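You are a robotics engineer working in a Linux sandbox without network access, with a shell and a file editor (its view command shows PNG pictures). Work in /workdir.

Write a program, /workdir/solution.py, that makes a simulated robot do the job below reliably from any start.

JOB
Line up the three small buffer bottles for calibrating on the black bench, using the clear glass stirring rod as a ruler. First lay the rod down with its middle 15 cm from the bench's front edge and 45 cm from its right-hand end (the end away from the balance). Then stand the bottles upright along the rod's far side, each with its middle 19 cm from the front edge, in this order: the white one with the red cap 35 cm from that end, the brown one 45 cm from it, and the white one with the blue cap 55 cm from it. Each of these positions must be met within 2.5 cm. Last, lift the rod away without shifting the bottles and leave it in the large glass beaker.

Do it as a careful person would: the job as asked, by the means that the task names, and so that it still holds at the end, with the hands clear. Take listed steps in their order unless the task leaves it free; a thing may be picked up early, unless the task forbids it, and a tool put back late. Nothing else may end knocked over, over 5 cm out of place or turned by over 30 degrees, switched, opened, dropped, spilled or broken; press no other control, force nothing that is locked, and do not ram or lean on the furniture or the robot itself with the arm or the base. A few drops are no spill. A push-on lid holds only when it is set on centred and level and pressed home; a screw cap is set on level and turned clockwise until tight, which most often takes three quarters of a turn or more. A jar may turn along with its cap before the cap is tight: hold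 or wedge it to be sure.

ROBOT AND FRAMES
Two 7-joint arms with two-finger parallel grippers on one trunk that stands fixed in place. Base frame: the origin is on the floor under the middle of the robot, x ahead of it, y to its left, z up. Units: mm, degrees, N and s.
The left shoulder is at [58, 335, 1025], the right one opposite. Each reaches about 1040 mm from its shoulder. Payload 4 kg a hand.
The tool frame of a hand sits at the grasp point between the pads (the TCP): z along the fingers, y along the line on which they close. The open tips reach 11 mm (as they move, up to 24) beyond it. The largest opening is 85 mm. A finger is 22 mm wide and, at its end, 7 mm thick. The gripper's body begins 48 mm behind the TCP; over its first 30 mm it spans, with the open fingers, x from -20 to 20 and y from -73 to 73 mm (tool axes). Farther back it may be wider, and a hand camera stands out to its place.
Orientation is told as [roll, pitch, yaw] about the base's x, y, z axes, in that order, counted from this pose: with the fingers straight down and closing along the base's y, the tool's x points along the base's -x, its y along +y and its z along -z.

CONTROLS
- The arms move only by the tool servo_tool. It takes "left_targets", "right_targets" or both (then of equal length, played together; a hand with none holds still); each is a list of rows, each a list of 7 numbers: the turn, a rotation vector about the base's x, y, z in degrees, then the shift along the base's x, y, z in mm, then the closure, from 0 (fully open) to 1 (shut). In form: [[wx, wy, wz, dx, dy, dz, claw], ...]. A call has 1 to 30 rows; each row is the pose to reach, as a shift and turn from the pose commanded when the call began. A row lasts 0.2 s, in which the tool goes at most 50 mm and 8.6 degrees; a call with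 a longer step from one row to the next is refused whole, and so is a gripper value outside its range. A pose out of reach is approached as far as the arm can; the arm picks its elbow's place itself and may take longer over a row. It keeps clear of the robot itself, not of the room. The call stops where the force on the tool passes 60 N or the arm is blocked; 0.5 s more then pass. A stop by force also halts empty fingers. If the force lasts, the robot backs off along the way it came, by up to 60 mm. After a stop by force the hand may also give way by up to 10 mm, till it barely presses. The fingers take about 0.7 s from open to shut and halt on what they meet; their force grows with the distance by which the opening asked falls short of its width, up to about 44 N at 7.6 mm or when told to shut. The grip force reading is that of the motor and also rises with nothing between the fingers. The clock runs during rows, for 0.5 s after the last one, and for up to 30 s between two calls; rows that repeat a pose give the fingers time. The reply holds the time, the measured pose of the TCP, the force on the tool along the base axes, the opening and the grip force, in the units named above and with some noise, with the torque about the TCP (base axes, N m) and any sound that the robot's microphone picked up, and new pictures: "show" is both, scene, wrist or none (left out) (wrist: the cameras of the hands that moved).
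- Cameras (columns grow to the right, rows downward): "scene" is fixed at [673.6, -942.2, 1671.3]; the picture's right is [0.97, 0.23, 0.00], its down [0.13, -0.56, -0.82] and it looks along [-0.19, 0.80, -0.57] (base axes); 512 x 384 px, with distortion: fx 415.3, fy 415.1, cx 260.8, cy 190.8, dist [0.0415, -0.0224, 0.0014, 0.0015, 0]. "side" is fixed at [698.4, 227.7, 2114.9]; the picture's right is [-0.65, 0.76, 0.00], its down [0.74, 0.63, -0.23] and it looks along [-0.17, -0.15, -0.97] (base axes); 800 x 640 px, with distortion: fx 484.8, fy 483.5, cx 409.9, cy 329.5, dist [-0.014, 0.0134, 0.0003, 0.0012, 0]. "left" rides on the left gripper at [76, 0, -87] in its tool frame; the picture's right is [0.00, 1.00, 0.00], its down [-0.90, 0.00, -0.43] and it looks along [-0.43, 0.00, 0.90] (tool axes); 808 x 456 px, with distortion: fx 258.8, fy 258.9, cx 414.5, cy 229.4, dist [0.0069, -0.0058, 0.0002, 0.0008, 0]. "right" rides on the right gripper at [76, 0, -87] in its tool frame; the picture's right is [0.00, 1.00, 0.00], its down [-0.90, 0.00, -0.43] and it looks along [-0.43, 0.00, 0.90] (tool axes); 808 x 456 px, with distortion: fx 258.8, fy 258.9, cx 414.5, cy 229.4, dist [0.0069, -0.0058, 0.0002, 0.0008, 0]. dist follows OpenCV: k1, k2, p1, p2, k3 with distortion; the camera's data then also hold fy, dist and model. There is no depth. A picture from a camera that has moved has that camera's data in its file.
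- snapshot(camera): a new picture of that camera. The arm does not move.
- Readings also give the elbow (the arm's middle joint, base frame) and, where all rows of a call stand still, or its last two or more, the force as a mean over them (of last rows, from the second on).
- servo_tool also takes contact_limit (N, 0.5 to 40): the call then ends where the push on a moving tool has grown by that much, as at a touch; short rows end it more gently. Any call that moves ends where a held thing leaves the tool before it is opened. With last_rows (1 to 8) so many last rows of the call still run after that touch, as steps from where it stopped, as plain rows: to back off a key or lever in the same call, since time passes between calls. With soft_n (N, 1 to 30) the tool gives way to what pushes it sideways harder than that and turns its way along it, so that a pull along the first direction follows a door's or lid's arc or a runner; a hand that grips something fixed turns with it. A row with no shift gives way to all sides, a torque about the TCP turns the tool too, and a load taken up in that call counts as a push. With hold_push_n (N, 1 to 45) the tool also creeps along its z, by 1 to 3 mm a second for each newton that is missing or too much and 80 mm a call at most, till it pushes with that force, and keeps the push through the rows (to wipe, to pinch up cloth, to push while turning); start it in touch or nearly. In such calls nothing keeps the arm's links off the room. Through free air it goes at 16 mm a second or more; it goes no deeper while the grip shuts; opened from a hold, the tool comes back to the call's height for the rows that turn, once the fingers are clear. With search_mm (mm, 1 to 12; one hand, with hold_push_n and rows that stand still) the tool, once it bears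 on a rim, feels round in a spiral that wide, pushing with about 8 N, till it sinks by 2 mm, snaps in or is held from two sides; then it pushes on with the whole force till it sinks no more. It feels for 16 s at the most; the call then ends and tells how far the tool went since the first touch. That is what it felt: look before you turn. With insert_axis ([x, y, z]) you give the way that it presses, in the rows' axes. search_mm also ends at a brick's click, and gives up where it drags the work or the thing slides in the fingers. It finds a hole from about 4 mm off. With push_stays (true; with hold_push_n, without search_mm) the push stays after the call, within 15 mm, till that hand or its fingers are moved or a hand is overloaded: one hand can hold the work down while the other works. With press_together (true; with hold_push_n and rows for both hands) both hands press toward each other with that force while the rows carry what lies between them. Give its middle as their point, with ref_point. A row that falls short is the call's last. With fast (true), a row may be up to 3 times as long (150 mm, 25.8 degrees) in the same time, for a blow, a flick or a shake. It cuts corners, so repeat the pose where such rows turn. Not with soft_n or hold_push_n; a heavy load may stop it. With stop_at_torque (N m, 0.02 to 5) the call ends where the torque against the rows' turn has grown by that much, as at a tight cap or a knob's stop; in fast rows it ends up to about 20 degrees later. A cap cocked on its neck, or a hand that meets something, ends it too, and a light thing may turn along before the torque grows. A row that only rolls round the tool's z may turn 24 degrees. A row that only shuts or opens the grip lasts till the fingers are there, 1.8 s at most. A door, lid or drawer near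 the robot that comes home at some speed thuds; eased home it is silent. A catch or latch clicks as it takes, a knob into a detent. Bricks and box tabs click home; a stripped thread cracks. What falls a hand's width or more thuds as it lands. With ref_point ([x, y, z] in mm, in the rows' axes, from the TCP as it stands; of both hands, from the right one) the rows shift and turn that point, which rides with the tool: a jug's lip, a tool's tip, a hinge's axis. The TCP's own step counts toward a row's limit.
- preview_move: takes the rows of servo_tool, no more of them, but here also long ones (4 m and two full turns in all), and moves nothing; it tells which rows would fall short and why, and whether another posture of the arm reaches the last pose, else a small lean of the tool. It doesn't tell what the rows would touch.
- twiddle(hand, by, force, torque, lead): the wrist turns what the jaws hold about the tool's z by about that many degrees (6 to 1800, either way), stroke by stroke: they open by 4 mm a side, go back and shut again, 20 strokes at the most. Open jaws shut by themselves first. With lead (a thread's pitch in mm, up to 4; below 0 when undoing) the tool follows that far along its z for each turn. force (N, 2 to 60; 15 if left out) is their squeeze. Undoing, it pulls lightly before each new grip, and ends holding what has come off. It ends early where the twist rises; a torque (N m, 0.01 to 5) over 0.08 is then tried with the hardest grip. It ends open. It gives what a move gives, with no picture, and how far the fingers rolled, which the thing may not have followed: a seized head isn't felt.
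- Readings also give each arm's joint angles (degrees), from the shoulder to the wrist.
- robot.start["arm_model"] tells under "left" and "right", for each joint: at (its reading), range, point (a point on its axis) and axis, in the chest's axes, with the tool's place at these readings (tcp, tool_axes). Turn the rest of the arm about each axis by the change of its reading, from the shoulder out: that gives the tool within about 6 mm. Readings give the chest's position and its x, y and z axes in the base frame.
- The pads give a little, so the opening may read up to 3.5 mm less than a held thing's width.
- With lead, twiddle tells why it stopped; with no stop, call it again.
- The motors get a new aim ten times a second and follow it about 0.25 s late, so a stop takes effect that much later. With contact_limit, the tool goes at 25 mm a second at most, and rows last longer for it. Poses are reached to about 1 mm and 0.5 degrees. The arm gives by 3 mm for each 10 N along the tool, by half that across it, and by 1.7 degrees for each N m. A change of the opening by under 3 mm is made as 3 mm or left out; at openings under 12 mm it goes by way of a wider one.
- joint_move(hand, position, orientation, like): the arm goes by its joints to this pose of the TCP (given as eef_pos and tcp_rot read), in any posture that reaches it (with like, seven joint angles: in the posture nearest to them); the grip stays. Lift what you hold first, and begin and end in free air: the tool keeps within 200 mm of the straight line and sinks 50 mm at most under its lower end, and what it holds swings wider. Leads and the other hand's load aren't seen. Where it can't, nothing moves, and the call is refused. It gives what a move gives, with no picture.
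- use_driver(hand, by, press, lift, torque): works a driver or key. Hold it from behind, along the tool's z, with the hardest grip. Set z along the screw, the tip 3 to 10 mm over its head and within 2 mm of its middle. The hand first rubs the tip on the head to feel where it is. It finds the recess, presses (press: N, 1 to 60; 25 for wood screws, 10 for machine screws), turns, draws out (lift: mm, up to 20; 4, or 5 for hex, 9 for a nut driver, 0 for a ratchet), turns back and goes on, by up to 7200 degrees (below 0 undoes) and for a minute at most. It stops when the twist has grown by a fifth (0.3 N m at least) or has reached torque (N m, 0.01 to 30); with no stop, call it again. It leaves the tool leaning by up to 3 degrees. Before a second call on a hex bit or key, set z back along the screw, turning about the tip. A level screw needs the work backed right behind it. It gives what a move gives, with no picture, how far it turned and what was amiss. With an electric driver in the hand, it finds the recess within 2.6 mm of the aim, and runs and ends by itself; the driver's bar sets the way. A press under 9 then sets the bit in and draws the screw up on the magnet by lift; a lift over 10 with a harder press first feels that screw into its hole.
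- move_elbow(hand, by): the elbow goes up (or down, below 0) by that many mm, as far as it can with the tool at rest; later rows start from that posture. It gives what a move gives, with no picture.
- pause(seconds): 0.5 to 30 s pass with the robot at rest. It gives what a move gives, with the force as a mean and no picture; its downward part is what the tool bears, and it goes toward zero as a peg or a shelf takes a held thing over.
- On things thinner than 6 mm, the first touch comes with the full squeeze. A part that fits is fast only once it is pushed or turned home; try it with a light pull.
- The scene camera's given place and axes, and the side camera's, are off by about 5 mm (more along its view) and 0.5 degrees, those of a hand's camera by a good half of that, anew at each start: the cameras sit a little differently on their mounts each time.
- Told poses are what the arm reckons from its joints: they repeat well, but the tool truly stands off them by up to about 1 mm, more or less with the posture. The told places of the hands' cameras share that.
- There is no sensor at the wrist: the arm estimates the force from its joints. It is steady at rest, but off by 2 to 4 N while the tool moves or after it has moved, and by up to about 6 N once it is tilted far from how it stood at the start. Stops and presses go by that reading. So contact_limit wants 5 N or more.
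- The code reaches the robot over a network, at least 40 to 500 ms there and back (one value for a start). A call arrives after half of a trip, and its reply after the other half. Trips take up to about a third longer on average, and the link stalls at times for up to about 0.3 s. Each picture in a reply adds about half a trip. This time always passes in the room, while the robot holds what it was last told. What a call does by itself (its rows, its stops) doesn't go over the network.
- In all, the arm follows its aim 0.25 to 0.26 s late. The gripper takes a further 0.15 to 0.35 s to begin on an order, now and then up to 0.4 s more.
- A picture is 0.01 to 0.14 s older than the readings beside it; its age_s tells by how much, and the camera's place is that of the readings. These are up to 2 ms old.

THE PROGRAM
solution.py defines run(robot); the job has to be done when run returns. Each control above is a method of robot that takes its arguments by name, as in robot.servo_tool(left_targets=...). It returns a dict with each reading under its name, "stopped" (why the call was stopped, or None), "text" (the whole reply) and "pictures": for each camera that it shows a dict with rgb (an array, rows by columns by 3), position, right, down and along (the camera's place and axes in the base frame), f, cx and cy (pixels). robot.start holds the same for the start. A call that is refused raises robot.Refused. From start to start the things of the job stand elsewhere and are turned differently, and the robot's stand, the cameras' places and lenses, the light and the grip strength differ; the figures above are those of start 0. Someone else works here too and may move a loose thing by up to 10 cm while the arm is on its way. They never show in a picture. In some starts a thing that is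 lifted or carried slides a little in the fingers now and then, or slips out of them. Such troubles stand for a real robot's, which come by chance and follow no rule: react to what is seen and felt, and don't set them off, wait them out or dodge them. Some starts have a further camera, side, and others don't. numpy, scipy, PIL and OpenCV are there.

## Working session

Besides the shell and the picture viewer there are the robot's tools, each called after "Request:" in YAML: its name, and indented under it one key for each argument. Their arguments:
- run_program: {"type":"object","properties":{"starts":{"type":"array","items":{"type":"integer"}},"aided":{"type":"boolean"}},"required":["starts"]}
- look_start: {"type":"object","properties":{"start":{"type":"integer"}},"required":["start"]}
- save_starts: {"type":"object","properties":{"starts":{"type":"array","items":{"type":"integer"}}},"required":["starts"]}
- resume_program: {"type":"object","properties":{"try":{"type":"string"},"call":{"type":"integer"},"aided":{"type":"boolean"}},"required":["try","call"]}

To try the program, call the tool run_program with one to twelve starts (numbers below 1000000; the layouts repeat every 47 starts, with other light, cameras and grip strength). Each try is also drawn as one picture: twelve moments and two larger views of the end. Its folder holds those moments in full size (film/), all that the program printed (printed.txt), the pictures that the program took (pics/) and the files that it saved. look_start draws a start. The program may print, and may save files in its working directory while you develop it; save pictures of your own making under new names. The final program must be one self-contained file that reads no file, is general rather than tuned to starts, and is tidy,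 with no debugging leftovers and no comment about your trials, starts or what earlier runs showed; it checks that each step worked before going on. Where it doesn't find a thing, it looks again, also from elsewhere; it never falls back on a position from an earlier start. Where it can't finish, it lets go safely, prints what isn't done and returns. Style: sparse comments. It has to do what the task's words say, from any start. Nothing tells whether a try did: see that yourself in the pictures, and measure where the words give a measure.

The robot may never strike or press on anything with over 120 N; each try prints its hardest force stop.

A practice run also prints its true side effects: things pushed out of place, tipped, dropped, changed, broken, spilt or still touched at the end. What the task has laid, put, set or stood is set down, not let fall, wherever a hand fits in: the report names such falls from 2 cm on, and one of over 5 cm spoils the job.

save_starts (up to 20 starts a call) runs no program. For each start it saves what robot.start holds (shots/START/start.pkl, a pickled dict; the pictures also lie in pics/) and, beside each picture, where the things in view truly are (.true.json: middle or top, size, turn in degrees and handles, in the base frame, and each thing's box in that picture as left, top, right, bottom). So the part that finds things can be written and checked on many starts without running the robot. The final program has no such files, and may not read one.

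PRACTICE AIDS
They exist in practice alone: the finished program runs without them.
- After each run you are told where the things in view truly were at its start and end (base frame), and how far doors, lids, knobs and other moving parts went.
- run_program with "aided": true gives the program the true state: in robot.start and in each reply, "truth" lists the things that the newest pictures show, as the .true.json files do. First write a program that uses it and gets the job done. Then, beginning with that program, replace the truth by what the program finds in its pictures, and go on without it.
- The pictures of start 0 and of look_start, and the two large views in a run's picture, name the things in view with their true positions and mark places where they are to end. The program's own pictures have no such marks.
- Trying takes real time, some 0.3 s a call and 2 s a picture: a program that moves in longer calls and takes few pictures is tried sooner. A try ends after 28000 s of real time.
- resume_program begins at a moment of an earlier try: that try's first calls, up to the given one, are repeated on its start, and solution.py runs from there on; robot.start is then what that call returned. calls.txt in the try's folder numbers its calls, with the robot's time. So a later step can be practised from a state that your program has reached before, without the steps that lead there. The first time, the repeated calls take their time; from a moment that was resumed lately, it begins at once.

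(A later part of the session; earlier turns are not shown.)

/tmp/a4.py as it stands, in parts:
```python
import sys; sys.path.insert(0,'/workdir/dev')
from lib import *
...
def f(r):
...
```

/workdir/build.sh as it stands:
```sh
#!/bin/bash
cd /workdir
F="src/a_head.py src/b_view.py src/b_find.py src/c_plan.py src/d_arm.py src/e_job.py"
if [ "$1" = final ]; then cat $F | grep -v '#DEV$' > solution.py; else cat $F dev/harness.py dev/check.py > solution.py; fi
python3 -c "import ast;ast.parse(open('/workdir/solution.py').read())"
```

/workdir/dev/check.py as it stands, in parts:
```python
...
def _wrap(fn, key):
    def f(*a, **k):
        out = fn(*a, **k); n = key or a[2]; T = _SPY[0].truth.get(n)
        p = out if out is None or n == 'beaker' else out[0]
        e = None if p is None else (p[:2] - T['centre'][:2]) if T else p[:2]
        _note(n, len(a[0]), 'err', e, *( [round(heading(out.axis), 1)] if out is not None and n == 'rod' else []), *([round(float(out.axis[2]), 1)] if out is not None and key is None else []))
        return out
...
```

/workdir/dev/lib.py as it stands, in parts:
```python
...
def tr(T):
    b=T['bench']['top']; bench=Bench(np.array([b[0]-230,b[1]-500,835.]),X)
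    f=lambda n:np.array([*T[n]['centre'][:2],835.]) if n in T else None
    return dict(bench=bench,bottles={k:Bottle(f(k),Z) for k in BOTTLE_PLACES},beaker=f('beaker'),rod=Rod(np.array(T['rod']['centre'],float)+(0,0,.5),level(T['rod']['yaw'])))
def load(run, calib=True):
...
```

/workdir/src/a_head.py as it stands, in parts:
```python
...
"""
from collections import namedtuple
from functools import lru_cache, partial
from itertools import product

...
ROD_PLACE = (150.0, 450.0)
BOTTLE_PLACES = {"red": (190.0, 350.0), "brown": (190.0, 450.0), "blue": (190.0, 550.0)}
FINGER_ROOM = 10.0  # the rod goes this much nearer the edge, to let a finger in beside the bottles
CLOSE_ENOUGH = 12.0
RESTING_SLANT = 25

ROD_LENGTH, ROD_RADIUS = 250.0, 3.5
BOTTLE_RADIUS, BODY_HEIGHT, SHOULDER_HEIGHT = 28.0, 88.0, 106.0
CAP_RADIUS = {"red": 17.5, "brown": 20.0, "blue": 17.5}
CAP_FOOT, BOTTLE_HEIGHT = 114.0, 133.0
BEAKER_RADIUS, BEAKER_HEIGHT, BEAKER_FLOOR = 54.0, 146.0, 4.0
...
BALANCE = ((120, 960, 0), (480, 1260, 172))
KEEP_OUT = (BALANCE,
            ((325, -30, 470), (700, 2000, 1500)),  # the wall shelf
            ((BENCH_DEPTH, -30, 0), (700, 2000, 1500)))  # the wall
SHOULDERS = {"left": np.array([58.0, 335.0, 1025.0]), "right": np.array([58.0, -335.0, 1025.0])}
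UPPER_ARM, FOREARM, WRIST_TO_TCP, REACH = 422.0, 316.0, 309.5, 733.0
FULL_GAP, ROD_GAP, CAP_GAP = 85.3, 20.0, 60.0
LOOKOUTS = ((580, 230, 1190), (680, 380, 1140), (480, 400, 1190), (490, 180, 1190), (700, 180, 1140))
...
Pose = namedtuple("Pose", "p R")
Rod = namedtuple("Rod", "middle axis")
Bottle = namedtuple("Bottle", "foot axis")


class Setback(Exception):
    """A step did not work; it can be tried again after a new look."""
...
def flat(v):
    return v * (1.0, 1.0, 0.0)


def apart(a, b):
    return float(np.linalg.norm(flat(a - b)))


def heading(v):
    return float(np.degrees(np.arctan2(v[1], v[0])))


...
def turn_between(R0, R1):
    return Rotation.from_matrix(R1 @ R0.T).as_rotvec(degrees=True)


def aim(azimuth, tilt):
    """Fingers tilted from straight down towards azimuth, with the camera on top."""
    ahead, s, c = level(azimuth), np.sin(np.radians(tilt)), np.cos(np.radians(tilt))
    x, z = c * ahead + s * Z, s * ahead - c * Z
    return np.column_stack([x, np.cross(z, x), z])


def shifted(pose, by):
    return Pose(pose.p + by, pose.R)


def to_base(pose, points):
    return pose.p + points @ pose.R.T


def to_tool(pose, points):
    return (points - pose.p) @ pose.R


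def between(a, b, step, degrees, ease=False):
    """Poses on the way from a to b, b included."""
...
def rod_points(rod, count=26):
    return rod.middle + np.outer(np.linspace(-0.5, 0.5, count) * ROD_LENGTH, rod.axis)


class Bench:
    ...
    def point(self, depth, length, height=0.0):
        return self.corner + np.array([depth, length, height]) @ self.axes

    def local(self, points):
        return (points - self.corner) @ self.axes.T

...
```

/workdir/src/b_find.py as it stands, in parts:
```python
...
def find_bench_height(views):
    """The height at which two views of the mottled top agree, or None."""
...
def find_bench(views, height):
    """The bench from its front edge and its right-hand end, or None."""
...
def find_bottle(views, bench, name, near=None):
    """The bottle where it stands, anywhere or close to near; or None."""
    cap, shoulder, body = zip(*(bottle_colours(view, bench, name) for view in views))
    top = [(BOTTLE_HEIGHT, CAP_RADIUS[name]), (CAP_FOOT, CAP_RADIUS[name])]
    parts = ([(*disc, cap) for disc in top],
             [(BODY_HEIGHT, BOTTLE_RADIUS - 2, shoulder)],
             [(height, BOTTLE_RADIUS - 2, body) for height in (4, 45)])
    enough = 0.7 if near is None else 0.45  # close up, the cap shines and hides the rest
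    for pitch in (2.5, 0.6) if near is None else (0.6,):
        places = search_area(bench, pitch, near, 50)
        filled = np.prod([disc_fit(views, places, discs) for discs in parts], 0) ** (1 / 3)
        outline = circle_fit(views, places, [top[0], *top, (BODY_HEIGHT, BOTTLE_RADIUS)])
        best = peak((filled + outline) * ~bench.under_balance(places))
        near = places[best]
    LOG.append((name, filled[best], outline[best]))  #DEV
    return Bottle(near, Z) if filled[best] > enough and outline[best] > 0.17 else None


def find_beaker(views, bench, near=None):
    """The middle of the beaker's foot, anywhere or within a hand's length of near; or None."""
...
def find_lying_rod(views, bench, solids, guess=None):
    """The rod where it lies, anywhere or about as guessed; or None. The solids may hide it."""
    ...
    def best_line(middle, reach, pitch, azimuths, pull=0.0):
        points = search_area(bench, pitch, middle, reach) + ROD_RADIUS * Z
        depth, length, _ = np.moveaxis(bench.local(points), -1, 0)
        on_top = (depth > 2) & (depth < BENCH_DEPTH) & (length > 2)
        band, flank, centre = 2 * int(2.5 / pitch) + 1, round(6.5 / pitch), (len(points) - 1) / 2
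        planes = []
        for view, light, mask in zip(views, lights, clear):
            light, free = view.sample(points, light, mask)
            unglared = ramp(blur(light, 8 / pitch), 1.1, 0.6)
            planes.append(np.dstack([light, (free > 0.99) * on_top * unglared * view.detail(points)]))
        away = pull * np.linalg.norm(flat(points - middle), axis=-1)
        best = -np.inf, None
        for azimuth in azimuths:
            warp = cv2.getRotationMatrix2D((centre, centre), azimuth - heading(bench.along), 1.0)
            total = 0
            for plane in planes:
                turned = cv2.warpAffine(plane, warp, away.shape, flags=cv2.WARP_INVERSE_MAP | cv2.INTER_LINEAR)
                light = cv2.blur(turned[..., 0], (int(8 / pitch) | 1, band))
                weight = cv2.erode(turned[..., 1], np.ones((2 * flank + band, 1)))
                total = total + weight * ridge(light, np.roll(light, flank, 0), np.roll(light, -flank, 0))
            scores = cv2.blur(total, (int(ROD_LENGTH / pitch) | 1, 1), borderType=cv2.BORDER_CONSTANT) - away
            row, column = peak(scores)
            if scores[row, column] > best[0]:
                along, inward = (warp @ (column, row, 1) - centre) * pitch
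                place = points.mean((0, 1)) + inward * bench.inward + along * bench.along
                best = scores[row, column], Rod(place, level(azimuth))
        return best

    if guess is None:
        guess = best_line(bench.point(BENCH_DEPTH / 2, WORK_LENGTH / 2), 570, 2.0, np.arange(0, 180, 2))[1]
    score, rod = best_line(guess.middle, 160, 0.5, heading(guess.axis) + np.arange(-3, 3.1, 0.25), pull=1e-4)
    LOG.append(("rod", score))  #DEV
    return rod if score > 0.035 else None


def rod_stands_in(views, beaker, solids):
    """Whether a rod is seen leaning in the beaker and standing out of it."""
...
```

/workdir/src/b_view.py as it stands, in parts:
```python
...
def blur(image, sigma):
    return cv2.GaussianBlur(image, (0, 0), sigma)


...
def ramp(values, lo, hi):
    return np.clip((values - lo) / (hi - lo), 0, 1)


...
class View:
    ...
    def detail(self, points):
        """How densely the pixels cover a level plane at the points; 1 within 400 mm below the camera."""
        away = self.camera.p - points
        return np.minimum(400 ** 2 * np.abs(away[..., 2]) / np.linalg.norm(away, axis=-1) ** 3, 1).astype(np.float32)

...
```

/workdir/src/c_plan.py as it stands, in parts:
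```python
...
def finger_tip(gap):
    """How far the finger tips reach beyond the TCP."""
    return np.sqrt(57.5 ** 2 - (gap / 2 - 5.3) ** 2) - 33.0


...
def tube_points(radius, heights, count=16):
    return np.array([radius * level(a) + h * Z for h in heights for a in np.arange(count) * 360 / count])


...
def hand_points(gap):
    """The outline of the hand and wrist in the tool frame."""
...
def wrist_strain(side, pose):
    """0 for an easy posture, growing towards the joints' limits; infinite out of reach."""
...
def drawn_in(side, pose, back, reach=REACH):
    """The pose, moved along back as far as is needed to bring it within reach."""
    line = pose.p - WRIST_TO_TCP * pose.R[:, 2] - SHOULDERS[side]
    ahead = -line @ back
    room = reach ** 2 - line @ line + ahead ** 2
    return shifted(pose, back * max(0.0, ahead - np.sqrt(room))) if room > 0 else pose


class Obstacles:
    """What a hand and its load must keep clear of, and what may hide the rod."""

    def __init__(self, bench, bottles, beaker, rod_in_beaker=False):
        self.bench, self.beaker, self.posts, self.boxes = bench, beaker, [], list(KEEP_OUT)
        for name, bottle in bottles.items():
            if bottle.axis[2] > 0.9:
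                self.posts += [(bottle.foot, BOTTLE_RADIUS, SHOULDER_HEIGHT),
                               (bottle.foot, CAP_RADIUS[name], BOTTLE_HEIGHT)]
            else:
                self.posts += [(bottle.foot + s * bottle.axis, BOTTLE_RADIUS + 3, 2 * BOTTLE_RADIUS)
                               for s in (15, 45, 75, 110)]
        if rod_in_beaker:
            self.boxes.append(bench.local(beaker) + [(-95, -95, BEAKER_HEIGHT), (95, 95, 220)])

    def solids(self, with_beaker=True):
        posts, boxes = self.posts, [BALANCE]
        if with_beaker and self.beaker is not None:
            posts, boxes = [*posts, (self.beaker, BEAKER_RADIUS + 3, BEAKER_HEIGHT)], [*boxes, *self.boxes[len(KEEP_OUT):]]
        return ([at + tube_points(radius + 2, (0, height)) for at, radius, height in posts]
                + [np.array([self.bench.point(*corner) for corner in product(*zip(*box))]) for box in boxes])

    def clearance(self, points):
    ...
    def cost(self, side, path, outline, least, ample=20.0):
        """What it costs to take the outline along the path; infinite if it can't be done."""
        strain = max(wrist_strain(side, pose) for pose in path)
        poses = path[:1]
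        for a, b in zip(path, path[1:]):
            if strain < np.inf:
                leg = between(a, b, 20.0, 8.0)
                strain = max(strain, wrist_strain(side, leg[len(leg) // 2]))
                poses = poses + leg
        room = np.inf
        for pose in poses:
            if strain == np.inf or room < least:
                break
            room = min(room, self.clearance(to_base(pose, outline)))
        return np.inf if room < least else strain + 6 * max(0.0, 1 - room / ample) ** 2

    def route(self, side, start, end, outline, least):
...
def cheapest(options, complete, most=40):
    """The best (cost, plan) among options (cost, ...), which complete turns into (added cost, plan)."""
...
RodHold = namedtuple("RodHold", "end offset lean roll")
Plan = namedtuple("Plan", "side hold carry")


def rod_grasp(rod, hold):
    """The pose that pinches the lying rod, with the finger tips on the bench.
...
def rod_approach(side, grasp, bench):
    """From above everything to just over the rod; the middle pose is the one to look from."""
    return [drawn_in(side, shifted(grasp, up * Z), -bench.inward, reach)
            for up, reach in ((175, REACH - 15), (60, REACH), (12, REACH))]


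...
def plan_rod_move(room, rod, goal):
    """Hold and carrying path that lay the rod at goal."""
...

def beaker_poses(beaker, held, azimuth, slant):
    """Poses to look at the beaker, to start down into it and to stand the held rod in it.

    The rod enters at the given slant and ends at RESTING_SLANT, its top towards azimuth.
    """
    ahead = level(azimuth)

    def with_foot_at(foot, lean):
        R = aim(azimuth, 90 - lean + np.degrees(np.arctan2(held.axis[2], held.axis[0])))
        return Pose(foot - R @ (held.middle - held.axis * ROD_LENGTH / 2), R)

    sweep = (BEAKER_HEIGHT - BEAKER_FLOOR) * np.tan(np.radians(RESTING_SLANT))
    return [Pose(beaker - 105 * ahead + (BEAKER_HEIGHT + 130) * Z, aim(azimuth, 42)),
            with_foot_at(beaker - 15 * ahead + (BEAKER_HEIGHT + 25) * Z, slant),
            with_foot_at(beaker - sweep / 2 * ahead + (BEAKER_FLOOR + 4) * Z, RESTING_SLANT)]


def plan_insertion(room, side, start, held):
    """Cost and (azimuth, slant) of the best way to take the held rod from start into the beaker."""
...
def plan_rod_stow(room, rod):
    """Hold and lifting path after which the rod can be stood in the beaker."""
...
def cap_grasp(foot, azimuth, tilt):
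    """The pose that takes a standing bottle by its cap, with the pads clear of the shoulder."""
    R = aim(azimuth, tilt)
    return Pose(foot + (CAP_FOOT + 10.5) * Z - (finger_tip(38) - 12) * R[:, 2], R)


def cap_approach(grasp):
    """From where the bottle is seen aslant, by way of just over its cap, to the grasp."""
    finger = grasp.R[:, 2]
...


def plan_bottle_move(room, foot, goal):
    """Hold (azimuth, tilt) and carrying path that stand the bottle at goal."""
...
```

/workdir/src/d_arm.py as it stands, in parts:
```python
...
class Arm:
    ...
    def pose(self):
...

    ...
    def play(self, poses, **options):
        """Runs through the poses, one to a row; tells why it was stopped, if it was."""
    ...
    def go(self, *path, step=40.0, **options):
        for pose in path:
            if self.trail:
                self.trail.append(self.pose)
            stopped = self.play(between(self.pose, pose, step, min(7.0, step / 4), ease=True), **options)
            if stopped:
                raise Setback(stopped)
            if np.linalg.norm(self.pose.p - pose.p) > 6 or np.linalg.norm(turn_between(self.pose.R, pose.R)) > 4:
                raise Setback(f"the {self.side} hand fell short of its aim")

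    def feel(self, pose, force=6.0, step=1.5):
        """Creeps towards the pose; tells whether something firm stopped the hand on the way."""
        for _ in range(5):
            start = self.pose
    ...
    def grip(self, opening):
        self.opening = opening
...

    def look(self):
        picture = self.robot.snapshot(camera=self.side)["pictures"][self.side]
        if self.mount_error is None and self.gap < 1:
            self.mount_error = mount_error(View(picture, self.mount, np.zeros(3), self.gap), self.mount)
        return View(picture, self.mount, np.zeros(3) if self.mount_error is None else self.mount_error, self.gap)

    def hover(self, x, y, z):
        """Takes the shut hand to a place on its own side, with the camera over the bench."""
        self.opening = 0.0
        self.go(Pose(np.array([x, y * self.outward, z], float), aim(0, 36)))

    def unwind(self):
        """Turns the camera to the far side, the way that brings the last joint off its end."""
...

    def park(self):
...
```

```bash
cd /workdir; cp -r src src_v1; python3 - <<'E'
def sub(f,a,b,n=1):
    s=open(f).read(); assert s.count(a)>=1,(f,a); assert n==0 or s.count(a)==n,(f,a,s.count(a)); open(f,'w').write(s.replace(a,b))
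H,V,F,P,A,J=[f'src/{x}.py' for x in 'a_head b_view b_find c_plan d_arm e_job'.split()]
sub(H,'Bottle = namedtuple("Bottle", "foot axis")\n','')
sub(H,'from collections import namedtuple\n','from collections import namedtuple\nfrom contextlib import suppress\n')
sub(H,'CLOSE_ENOUGH = 12.0\n','CLOSE_ENOUGH = 10.0\nCARRY_HEIGHT = 22.0\n')
sub(F,'"""The bottle where it stands, anywhere or close to near; or None."""','"""The middle of the standing bottle\'s foot, anywhere or close to near; or None."""')
sub(F,'return Bottle(near, Z) if','return near if')
sub(F,'''            unglared = ramp(blur(light, 8 / pitch), 1.1, 0.6)
            planes.append(np.dstack([light, (free > 0.99) * on_top * unglared * view.detail(points)]))
''','''            sheen = blur(light * free, 8 / pitch) / (blur(free, 8 / pitch) + 1e-3)
            weight = (free > 0.99) * on_top * ramp(sheen, 1.1, 0.6) * view.detail(points)
            planes.append(np.dstack([light - sheen, weight]))
''')
sub(F,'return rod if score > 0.035 else None','return rod if score > 0.025 else None')
sub(P,'''    def __init__(self, bench, bottles, beaker, rod_in_beaker=False):
        self.bench, self.beaker, self.posts, self.boxes = bench, beaker, [], list(KEEP_OUT)
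        for name, bottle in bottles.items():
            if bottle.axis[2] > 0.9:
                self.posts += [(bottle.foot, BOTTLE_RADIUS, SHOULDER_HEIGHT),
                               (bottle.foot, CAP_RADIUS[name], BOTTLE_HEIGHT)]
            else:
                self.posts += [(bottle.foot + s * bottle.axis, BOTTLE_RADIUS + 3, 2 * BOTTLE_RADIUS)
                               for s in (15, 45, 75, 110)]
        if rod_in_beaker:
            self.boxes.append(bench.local(beaker) + [(-95, -95, BEAKER_HEIGHT), (95, 95, 220)])

    def solids(self, with_beaker=True):
        posts, boxes = self.posts, [BALANCE]
        if with_beaker and self.beaker is not None:
            posts, boxes = [*posts, (self.beaker, BEAKER_RADIUS + 3, BEAKER_HEIGHT)], [*boxes, *self.boxes[len(KEEP_OUT):]]
        return ([at + tube_points(radius + 2, (0, height)) for at, radius, height in posts]
                + [np.array([self.bench.point(*corner) for corner in product(*zip(*box))]) for box in boxes])
''','''    def __init__(self, bench, bottles, beaker, rod_in_beaker=False, shunned=()):
        self.bench, self.beaker, self.shunned, self.boxes = bench, beaker, shunned, list(KEEP_OUT)
        self.posts = [(foot, *size) for name, foot in bottles.items()
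                      for size in ((BOTTLE_RADIUS, SHOULDER_HEIGHT), (CAP_RADIUS[name], BOTTLE_HEIGHT))]
        if rod_in_beaker:
            self.boxes.append(bench.local(beaker) + [(-95, -95, BEAKER_HEIGHT), (95, 95, 220)])

    def solids(self, with_beaker=True):
        posts = self.posts
        if with_beaker and self.beaker is not None:
            posts = [*posts, (self.beaker, BEAKER_RADIUS + 3, BEAKER_HEIGHT)]
        balance = np.array([self.bench.point(*corner) for corner in product(*zip(*BALANCE))])
        return [balance, *(at + tube_points(radius + 2, (0, height)) for at, radius, height in posts)]
''')
sub(P,'''        return np.inf if room < least else strain + 6 * max(0.0, 1 - room / ample) ** 2
''','''        repeats = sum(np.linalg.norm(turn_between(R, path[-1].R)) < 6 for R in self.shunned)
        return np.inf if room < least else strain + 6 * max(0.0, 1 - room / ample) ** 2 + 2 * repeats
''')
sub(P,'''    """What a hand and its load must keep clear of, and what may hide the rod."""
''','''    """What a hand and its load must keep clear of; shunned are the hand's attitudes that have failed."""
''')
sub(P,'25 * Z','CARRY_HEIGHT * Z',0)
sub(P,'''def beaker_poses(''','''def rake_path(side, rod, hold, pull):
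    """From high up, by way of a pose to look from, to behind the rod and back with it by pull."""
    gap, offset, tilt = hold
    ahead = np.cross(rod.axis, Z) * np.sign(rod.axis[1])
    R = aim(heading(ahead), tilt)
    behind = Pose(rod.middle + offset * rod.axis + 13 * ahead - 1.5 * Z - R @ (-11, 0, finger_tip(gap)), R)
    return [drawn_in(side, shifted(behind, 175 * Z - 60 * ahead), -ahead, REACH - 15),
            shifted(behind, -35 * R[:, 2]), behind, shifted(behind, -(pull + 7) * ahead)]


def plan_rake(room, rod, goal):
    """Hold (gap, offset, tilt) and pull that roll the rod to where it can be picked up and laid at goal."""
    back = np.cross(Z, rod.axis) * np.sign(rod.axis[1])
    for pull in range(20, 161, 20):
        moved = Rod(rod.middle + pull * back, rod.axis)
        points = rod_points(moved)
        if room.clearance(points) < 2 * ROD_RADIUS or room.bench.local(points)[:, 0].min() < 80:
            return None
        if pull >= 40 and plan_rod_move(room, moved, goal):
            break
    options = [(tilt / 10 + abs(offset) / 20 - gap / 60, side, (gap, offset, tilt))
               for side, gap, offset, tilt
               in product(SHOULDERS, (60.0, 30.0, 0.0), range(-60, 61, 10), (12, 20, 28, 34, 40))
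               if wrist_strain(side, rake_path(side, rod, (gap, offset, tilt), pull)[2]) < np.inf]

    def complete(side, hold):
        return room.cost(side, rake_path(side, rod, hold, pull), hand_points(hold[0]), 4.0), Plan(side, hold, pull)

    return cheapest(options, complete)[1]


def beaker_poses(''')
sub(A,'''        for pose in path:
            if self.trail:
                self.trail.append(self.pose)
            stopped = self.play(between(self.pose, pose, step, min(7.0, step / 4), ease=True), **options)
            if stopped:
                raise Setback(stopped)
            if np.linalg.norm(self.pose.p - pose.p) > 6 or np.linalg.norm(turn_between(self.pose.R, pose.R)) > 4:
                raise Setback(f"the {self.side} hand fell short of its aim")
''','''        for pose in path:
            if self.trail:
                self.trail.append(self.pose)
            for _ in range(2):
                stopped = self.play(between(self.pose, pose, step, min(7.0, step / 4), ease=True), **options)
                if stopped:
                    raise Setback(stopped)
                if np.linalg.norm(self.pose.p - pose.p) < 5 and np.linalg.norm(turn_between(self.pose.R, pose.R)) < 4:
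                    break
            else:
                raise Setback(f"the {self.side} hand fell short of its aim")
''')
E
cat > src/e_job.py <<'E'


# ---------------------------------------------------------------- the job

class Job:
    def __init__(self, robot):
        self.arms = {side: Arm(robot, side) for side in SHOULDERS}
        self.busy = self.arms["right"]
        self.bench = self.felt_height = self.rod = self.beaker = None
        self.bottles, self.stood = {}, {}
        self.mishaps = []  # the busy hand's attitude at each setback since a step last worked
        self.lined_up = self.rod_at_beaker = self.stowed = False

    def obstacles(self, without=None):
        bottles = {name: foot for name, foot in self.bottles.items() if name != without}
        return Obstacles(self.bench, bottles, self.beaker, self.rod_at_beaker, self.mishaps[1:])

    def arms_in_turn(self):
        """The arm that reaches farther across comes first, so that it gets out of the other's way."""
        return sorted(self.arms.values(), key=lambda arm: arm.pose.p[1] * arm.outward)

    def employ(self, side):
        self.busy = self.arms[side]
        for arm in self.arms.values():
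            if arm is not self.busy:
                arm.park()
        return self.busy

    def survey(self):
        """Finds everything anew, looking from more and more places until all of it has been seen."""
        views = []
        for count, lookout in enumerate(LOOKOUTS, 1):
            for arm in self.arms_in_turn():
                arm.hover(*lookout)
            views += [arm.look() for arm in self.arms.values()]
            if self.bench is None:
                height = self.felt_height or find_bench_height(views[-2:])
                self.bench = height and find_bench(views, height)
            if self.bench is not None and self.locate(views) and count >= len(self.mishaps):
                return
        if self.bench is None:
            raise Setback("the bench was not found")

    def locate(self, views):
        self.bottles = {}
        for name in BOTTLE_PLACES:
            foot = find_bottle(views, self.bench, name)
            if foot is not None:
                stood = self.stood.get(name, foot)
                self.bottles[name] = stood if apart(stood, foot) < 7 else foot
        beaker = find_beaker(views, self.bench)
        if beaker is not None:
            self.beaker = beaker
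        room = self.obstacles()
        self.stowed = self.rod_at_beaker and rod_stands_in(views, self.beaker, room.solids(with_beaker=False))
        self.rod = None if self.stowed else find_lying_rod(views, self.bench, room.solids())
        self.rod_at_beaker = self.rod_at_beaker and self.rod is None
        return len(self.bottles) == 3 and beaker is not None and (self.stowed or self.rod is not None)

    def feel_bench(self):
        """Takes the bench's height by a light touch at a free spot; its edges are then to be found anew."""
        arm, room = self.employ("right"), self.obstacles()
        spots = [Pose(self.bench.point(depth, length, finger_tip(0)), aim(0, 0))
                 for depth, length in product((50, 90), (150, 250, 350, 450))]

        def space(pose):
            to_rod = np.hypot(*(rod_points(self.rod) - pose.p).T[:2]).min() if self.rod else np.inf
            return min(room.clearance(to_base(pose, hand_points(0.0))), to_rod, 60.0)

        spot = max(spots, key=space)
        arm.go(shifted(spot, 180 * Z), shifted(spot, 25 * Z))
        touched = arm.feel(shifted(spot, -25 * Z))
        height = arm.pose.p[2] - finger_tip(0)
        arm.go(shifted(spot, 180 * Z))
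        self.bench = None
        if not touched:
            raise Setback("the bench top was not where it was seen")
        self.felt_height = height
        return True

    def rod_goal(self):
        return Rod(self.bench.point(ROD_PLACE[0] - FINGER_ROOM, ROD_PLACE[1], ROD_RADIUS), self.bench.along)

    def rod_in_place(self):
        return (self.rod is not None and apart(self.rod.middle, self.rod_goal().middle) < CLOSE_ENOUGH
                and abs(self.rod.axis @ self.bench.inward) < 0.05)

    def bottle_in_place(self, name):
        return (name in self.bottles
                and apart(self.bottles[name], self.bench.point(*BOTTLE_PLACES[name])) < CLOSE_ENOUGH)

    def watch_rod(self, arm, slack):
        """The rod's line as the hand sees it now, provided that the rod has stayed where it was."""
        seen = find_lying_rod([arm.look()], self.bench, self.obstacles().solids(), self.rod)
        if seen is not None:
            along = (self.rod.middle - seen.middle) @ seen.axis
            seen = Rod(seen.middle + along * seen.axis, seen.axis)
            if abs(along) < 20 and apart(seen.middle, self.rod.middle) < slack:
                return seen
        raise Setback("the rod is not where it was")

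    def watch_bottle(self, arm, name, slack):
        seen = find_bottle([arm.look()], self.bench, name, near=self.bottles[name])
        if seen is None or apart(seen, self.bottles[name]) > slack:
            raise Setback(f"the {name} bottle is not where it was")
        return seen

    def take_rod(self, plan):
        arm = self.employ(plan.side)
        arm.opening = ROD_GAP
        arm.go(*rod_approach(arm.side, rod_grasp(self.rod, plan.hold), self.bench)[:2])
        self.rod = self.watch_rod(arm, 10)
        grasp = rod_grasp(self.rod, plan.hold)
        _, look, near = rod_approach(arm.side, grasp, self.bench)
        arm.go(look, step=15.0)
        arm.go(near, step=5.0, contact_limit=10)
        self.watch_rod(arm, 4.5)
        rise = 6.5 * abs(grasp.R[2, 1])  # the lower finger lifts by this as it closes
        arm.feel(shifted(grasp, -3 * Z))
        if arm.pose.p[2] > grasp.p[2] + rise + 3:
            raise Setback("a finger came down on the rod")
        arm.play([Pose(flat(grasp.p) + (arm.pose.p[2] - rise - 0.8) * Z, grasp.R)])
        self.watch_rod(arm, 6)
        arm.grip(0.0)
        if not 3 < arm.gap < 10:
            raise Setback("the fingers missed the rod")
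        arm.trail = [arm.pose]
        return arm, grasp

    def rake_rod(self):
        """Rolls a rod that can't be pinched where it lies a little nearer with the finger tips."""
        plan = plan_rake(self.obstacles(), self.rod, self.rod_goal())
        if plan is None:
            return False
        arm = self.employ(plan.side)
        arm.opening = plan.hold[0]
        arm.go(*rake_path(arm.side, self.rod, plan.hold, plan.carry)[:2], step=25.0)
        high, _, behind, end = rake_path(arm.side, self.watch_rod(arm, 10), plan.hold, plan.carry)
        arm.go(behind, step=5.0, contact_limit=10)
        arm.feel(end, force=10.0, step=4.0)
        arm.go(shifted(arm.pose, 6 * self.bench.inward + 25 * Z), high, step=15.0)
        return True

    def lay_rod(self):
        if self.rod is None:
            return False
        plan = plan_rod_move(self.obstacles(), self.rod, self.rod_goal())
        if plan is None:
            return self.rake_rod()
        arm, _ = self.take_rod(plan)
        arm.carry(plan.carry, ROD_GAP)
        high, *low = rod_approach(arm.side, plan.carry[-1], self.bench)
        arm.go(*low[::-1], step=12.0)
        arm.go(high)
        return True

    def stand_bottle(self, name):
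        if name not in self.bottles:
            return False
        goal = self.bench.point(*BOTTLE_PLACES[name])
        plan = plan_bottle_move(self.obstacles(without=name), self.bottles[name], goal)
        if plan is None:
            return False
        arm = self.employ(plan.side)
        arm.opening = CAP_GAP
        arm.go(cap_approach(cap_grasp(self.bottles[name], *plan.hold))[0])
        self.bottles[name] = self.watch_bottle(arm, name, 12)
        _, near, grasp = cap_approach(cap_grasp(self.bottles[name], *plan.hold))
        arm.go(near, step=15.0)
        self.watch_bottle(arm, name, 7)
        arm.go(grasp, step=5.0, contact_limit=10)
        self.watch_bottle(arm, name, 7)
        arm.grip(0.0)
        if abs(arm.gap + 1 - 2 * CAP_RADIUS[name]) > 4:
            raise Setback(f"the fingers missed the {name} bottle's cap")
        arm.trail = [arm.pose]
        arm.carry(plan.carry, CAP_GAP)
        self.stood[name] = goal
        arm.go(*cap_approach(plan.carry[-1])[1::-1], step=15.0)
        return True

    def stow_rod(self):
        if self.rod is None or self.beaker is None:
            return False
        plan = plan_rod_stow(self.obstacles(), self.rod)
        if plan is None:
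            return not self.rod_in_place() and self.lay_rod()
        arm, grasp = self.take_rod(plan)
        held = Rod(to_tool(grasp, self.rod.middle), plan.hold.end * self.rod.axis @ grasp.R)
        arm.go(plan.carry[0], step=6.0)
        arm.go(*plan.carry[1:], step=20.0)
        above, inside = self.aim_at_beaker(arm, held)
        self.rod_at_beaker = True
        arm.go(above, step=20.0)
        arm.trail.append(arm.pose)
        arm.feel(inside, force=8.0, step=5.0)
        if arm.pose.p[2] > inside.p[2] + 30:
            raise Setback("the rod did not go down into the beaker")
        arm.let_go(30.0)
        arm.go(shifted(arm.pose, 15 * Z - 60 * inside.R[:, 2]), step=12.0)
        arm.go(shifted(arm.pose, 70 * Z - 30 * flat(inside.R[:, 2])))
        return True

    def aim_at_beaker(self, arm, held):
        """Takes the held rod to where the hand sees the beaker; gives the poses above and in it."""
        for _ in range(3):
            way = plan_insertion(self.obstacles(), arm.side, arm.pose, held)[1]
            if way is None:
                break
            arm.go(beaker_poses(self.beaker, held, *way)[0], step=25.0)
            expected, seen = self.beaker, find_beaker([arm.look()], self.bench, near=self.beaker)
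            if seen is None:
                break
            self.beaker = seen
            if apart(seen, expected) < 10:
                return beaker_poses(seen, held, *way)[1:]
        raise Setback("there is no clear way into the beaker")

    def undone(self):
        """What is still to do, in order, as (words, step); a step tells whether it had a way."""
        steps = [(f"standing the {name} bottle in its place", partial(self.stand_bottle, name))
                 for name in BOTTLE_PLACES if not self.bottle_in_place(name)]
        if not self.lined_up and not self.rod_in_place():
            steps.insert(0, ("laying the rod down as a ruler", self.lay_rod))
        self.lined_up = self.lined_up or not steps
        if not self.stowed:
            steps.append(("leaving the rod in the beaker", self.stow_rod))
        return steps

    def work(self):
        """Looks, does the first step that is still to do, and looks again, until none is left."""
        for rounds_left in range(24, -1, -1):
            try:
                self.survey()
                steps = [step for _, step in self.undone()] if self.felt_height else [self.feel_bench]
                if not rounds_left or len(self.mishaps) > 7 or not any(step() for step in steps):
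                    break
                self.mishaps = []
            except Setback as setback:
                print("Trying again:", setback)
                self.mishaps.append(self.busy.pose.R)
                self.busy.withdraw(self.felt_height)
        for arm in self.arms_in_turn():
            with suppress(Setback):
                arm.park()
        for words, _ in self.undone():
            print("Not done:", words)


def run(robot):
    Job(robot).work()
E
python3 - <<'E'
def sub(f,a,b,n=1):
    s=open(f).read(); assert s.count(a)>=1,(f,a); assert n==0 or s.count(a)==n,(f,a,s.count(a)); open(f,'w').write(s.replace(a,b))
A='/workdir/src/d_arm.py'
sub(A,'''    def look(self):''','''    def let_go(self, opening):
        self.grip(opening)
        self.trail = []

    def set_down(self, pose, opening):
        self.go(shifted(pose, 14 * Z), step=6.0)
        self.feel(shifted(pose, -4 * Z))
        self.let_go(opening)

    def carry(self, path, opening):
        self.go(path[0], step=8.0)
        self.go(*path[1:-1], step=20.0)
        self.set_down(path[-1], opening)

    def withdraw(self, bench_height):
        """Puts back what the hand still holds, or else lowers it, and brings the hand up clear of the bench."""
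        trail, self.trail = self.trail, []
        if trail and self.gap > 3:
            try:
                self.go(*trail[:1:-1], step=20.0)
                self.set_down(trail[0], self.gap + 15)
            except Setback:
                with suppress(Setback):
                    self.feel(Pose(flat(self.pose.p) + trail[0].p[2] * Z, self.pose.R), step=5.0)
        up = 0 if bench_height is None else bench_height + 200 - self.pose.p[2]
        if up > 0:
            with suppress(Setback):
                if self.opening < 1:
                    self.grip(self.gap + 15)
                self.go(*(drawn_in(self.side, shifted(self.pose, h * Z), -X) for h in (up / 3, up)), step=15.0)

    def look(self):''')
sub(A,'''        self.opening = 0.0
        self.go(Pose(np.array([x, y''','''        self.unwind()
        self.opening = 0.0
        self.go(Pose(np.array([x, y''')
E
grep -n "unwind" -A8 src/d_arm.py | tail -22
```

```text
103:        self.unwind()
104-        self.opening = 0.0
105-        self.go(Pose(np.array([x, y * self.outward, z], float), aim(0, 36)))
106-
107:    def unwind(self):
108-        """Turns the camera to the far side, the way that brings the last joint off its end."""
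109-        model = self.robot.start["arm_model"][self.side]
110-        way = -np.sign(self.reading[self.side + "_joint angles"][6] * model["axis"][6][2])
111-        if self.pose.R[0, 0] < -0.5:
112-            self.go(Pose(np.array([470.0, 430.0 * self.outward, 1190.0]), turn(Z, 90 * way) @ self.pose.R))
113-
114-    def park(self):
115-        self.hover(390, 540, 1200)
```

```bash
cd /workdir; cat > dev/ed.py <<'E'
def sub(f,a,b,n=1):
    s=open(f).read(); assert s.count(a)>=1,(f,a); assert n==0 or s.count(a)==n,(f,a,s.count(a)); open(f,'w').write(s.replace(a,b))
def cut(f,a,b,new):
    s=open(f).read(); i=s.index(a); j=s.index(b,i); open(f,'w').write(s[:i]+new+s[j:])
H,V,F,P,A,J=[f'/workdir/src/{x}.py' for x in 'a_head b_view b_find c_plan d_arm e_job'.split()]
E
python3 - <<'E'
import sys; sys.path.insert(0,'/workdir/dev')
from ed import *
cut(P,'def rake_path(','def beaker_poses(','''def rake_path(rod, rake):
    """From high up, by way of a pose to look from, to behind the rod and back with it."""
    ahead = np.cross(rod.axis, Z) * np.sign(rod.axis[1])
    R = aim(heading(ahead), rake.tilt)
    corner = rod.middle + rake.offset * rod.axis + 13 * ahead - 1.5 * Z
    behind = Pose(corner - R @ (-11, 0, finger_tip(rake.gap)), R)
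    return [drawn_in(rake.side, shifted(behind, 175 * Z - 60 * ahead), -ahead, REACH - 15),
            shifted(behind, -35 * R[:, 2]), behind, shifted(behind, -(rake.pull + 7) * ahead)]


def plan_rake(room, rod, goal):
    """How to roll the rod with the finger tips to where it can be picked up and laid at goal."""
    back = np.cross(Z, rod.axis) * np.sign(rod.axis[1])
    for pull in range(20, 161, 20):
        moved = Rod(rod.middle + pull * back, rod.axis)
        points = rod_points(moved)
        if room.clearance(points) < 2 * ROD_RADIUS or room.bench.local(points)[:, 0].min() < 80:
            return None
        if pull >= 40 and plan_rod_move(room, moved, goal):
            break

    def complete(rake):
        return room.cost(rake.side, rake_path(rod, rake), hand_points(rake.gap), 4.0), rake

    rakes = [Rake(*way, pull) for way in product(SHOULDERS, (60, 30, 0), range(-60, 61, 10), (12, 20, 28, 34, 40))]
    return cheapest([(wrist_strain(rake.side, rake_path(rod, rake)[2])
                      + rake.tilt / 10 + abs(rake.offset) / 20 - rake.gap / 60, rake) for rake in rakes], complete)[1]


''')
sub(P,'''Plan = namedtuple("Plan", "side hold carry")
''','''Plan = namedtuple("Plan", "side hold carry")
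Rake = namedtuple("Rake", "side gap offset tilt pull")
''')
cut(J,'        plan = plan_rake(','        arm.go(behind','''        rake = plan_rake(self.obstacles(), self.rod, self.rod_goal())
        if rake is None:
            return False
        arm = self.employ(rake.side)
        arm.opening = rake.gap
        arm.go(*rake_path(self.rod, rake)[:2], step=25.0)
        high, _, behind, end = rake_path(self.watch_rod(arm, 10), rake)
''')
sub(J,'''        self.bench = None
        if not touched''','''        self.bench, self.rod, self.bottles = None, None, {}
        if not touched''')
sub('/workdir/dev/check.py',"p = out if out is None or n == 'beaker' else out[0]","p = out if out is None or n != 'rod' else out[0]")
sub('/workdir/dev/check.py',", *([round(float(out.axis[2]), 1)] if out is not None and key is None else []))",")")
sub('/workdir/dev/lib.py',"Bottle(f(k),Z)","f(k)")
E
./build.sh; cat dev/tplan.py; time python3 /tmp/a4.py
```

```text
import sys, json, glob, time
ns={}
exec(open('/workdir/src/a_head.py').read()+open('/workdir/src/c_plan.py').read(), ns); globals().update(ns)
def truth(i):
    T={}
    for f in glob.glob(f'/workdir/shots/{i%47}/pics/*.true.json'):
        for t in json.load(open(f))['things']: T[t['name']]=t
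    b=T['balance bench top']['top']; bench=Bench(np.array([b[0]-230,b[1]-500,835.]),X)
    f=lambda n:np.array([*T[n]['centre'][:2],835.])
    bottles={k:Bottle(f(n+' buffer bottle'),Z) for k,n in (('red','acid'),('brown','neutral'),('blue','alkaline'))}
    return bench,bottles,f('large beaker'),Rod(f('stirring rod')+3.5*Z,Y)
if __name__=='__main__':
  for i in map(int,sys.argv[1:]) if len(sys.argv)>1 else range(47):
    bench,bottles,beaker,rod=truth(i); t=time.time()
    goal=Rod(bench.point(147,450,3.5),Y)
    p=plan_rod_move(Obstacles(bench,bottles,beaker),rod,goal); s=f'{i}: '
    s+= f'{p.side[0]} {tuple(p.hold)} n{len(p.carry)} {time.time()-t:.1f}s' if p else 'NONE'
    for k in bottles:
        t=time.time(); g=bench.point(197,BOTTLE_PLACES[k][1])
        p=plan_bottle_move(Obstacles(bench,{a:b for a,b in bottles.items() if a!=k},beaker),bottles[k].foot,g)
        s+= f' | {p.side[0]} {p.hold[0]:.0f},{p.hold[1]} n{len(p.carry)}{"HIGH" if p.carry[1].p[2]>1050 else ""}' if p else ' | NONE'
        bottles[k]=Bottle(g,Z)
    t=time.time(); room=Obstacles(bench,bottles,beaker)
    p=plan_rod_stow(room,goal)
    if p:
        g=rod_grasp(goal,p.hold); held=Rod(to_tool(g,goal.middle),p.hold.end*goal.axis@g.R)
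        c,w=plan_insertion(room,p.side,p.carry[-1],held)
        s+= f' | {p.side[0]} {tuple(p.hold)} clr {room.clearance(to_base(g,hand_points(20.))):.0f} {w} {c:.1f} {time.time()-t:.1f}s'
    else: s+=' | NONE'
    print(s,flush=True)
close 119
   true [0.012 0.052 0.074 0.096 0.128 0.154 0.17 ]
   false [0.    0.    0.    0.    0.    0.002 0.012]
   lat [-2.5   -2.    -1.5    0.     1.5    3.114 99.   ]
   along [-7.    -5.323 -3.003  0.     0.5    4.1   99.   ]
     ('013_start62', 26, 'close') [ 0.012  0.    99.    99.   ]
     ('014_start4', 6, 'close') [ 0.05   0.    -0.5   -0.004]
     ('015_start65', 17, 'close') [ 0.052  0.    -0.009 -2.   ]
     ('013_start62', 7, 'close') [ 0.052  0.    -0.469 -3.504]
    F ('013_start65', 6, 'close') [ 0.065  0.012 -1.    -3.5  ]
    F ('014_start4', 21, 'close') [0.094 0.003 0.    0.   ]
    F ('013_start64', 57, 'close') [ 0.085  0.002 -1.456  5.013]
far 56
   true [0.105 0.116 0.122 0.147 0.159 0.163 0.166]
   false [0.001 0.002 0.002 0.003 0.005 0.006 0.006]
   lat [-0.5   -0.004  0.5    2.002  3.5    3.504  3.526]
   along [-2.502 -2.5   -0.998  0.999  2.116  4.     4.   ]
     ('013_start65', 8, 'far') [ 0.105  0.006  2.498 -0.504]
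     ('014_start3', 8, 'far') [ 0.116  0.005  0.5   -0.5  ]
     ('013_start60', 4, 'far') [0.117 0.002 1.5   4.   ]
     ('013_start60', 2, 'far') [0.118 0.003 1.5   4.   ]
    F ('013_start65', 4, 'far') [ 0.124  0.006  2.004 -0.496]
    F ('013_start65', 8, 'far') [ 0.105  0.006  2.498 -0.504]
    F ('015_start65', 4, 'far') [ 0.124  0.006  2.5   -1.   ]
real	1m52.529s
user	3m29.970s
sys	0m11.870s
```

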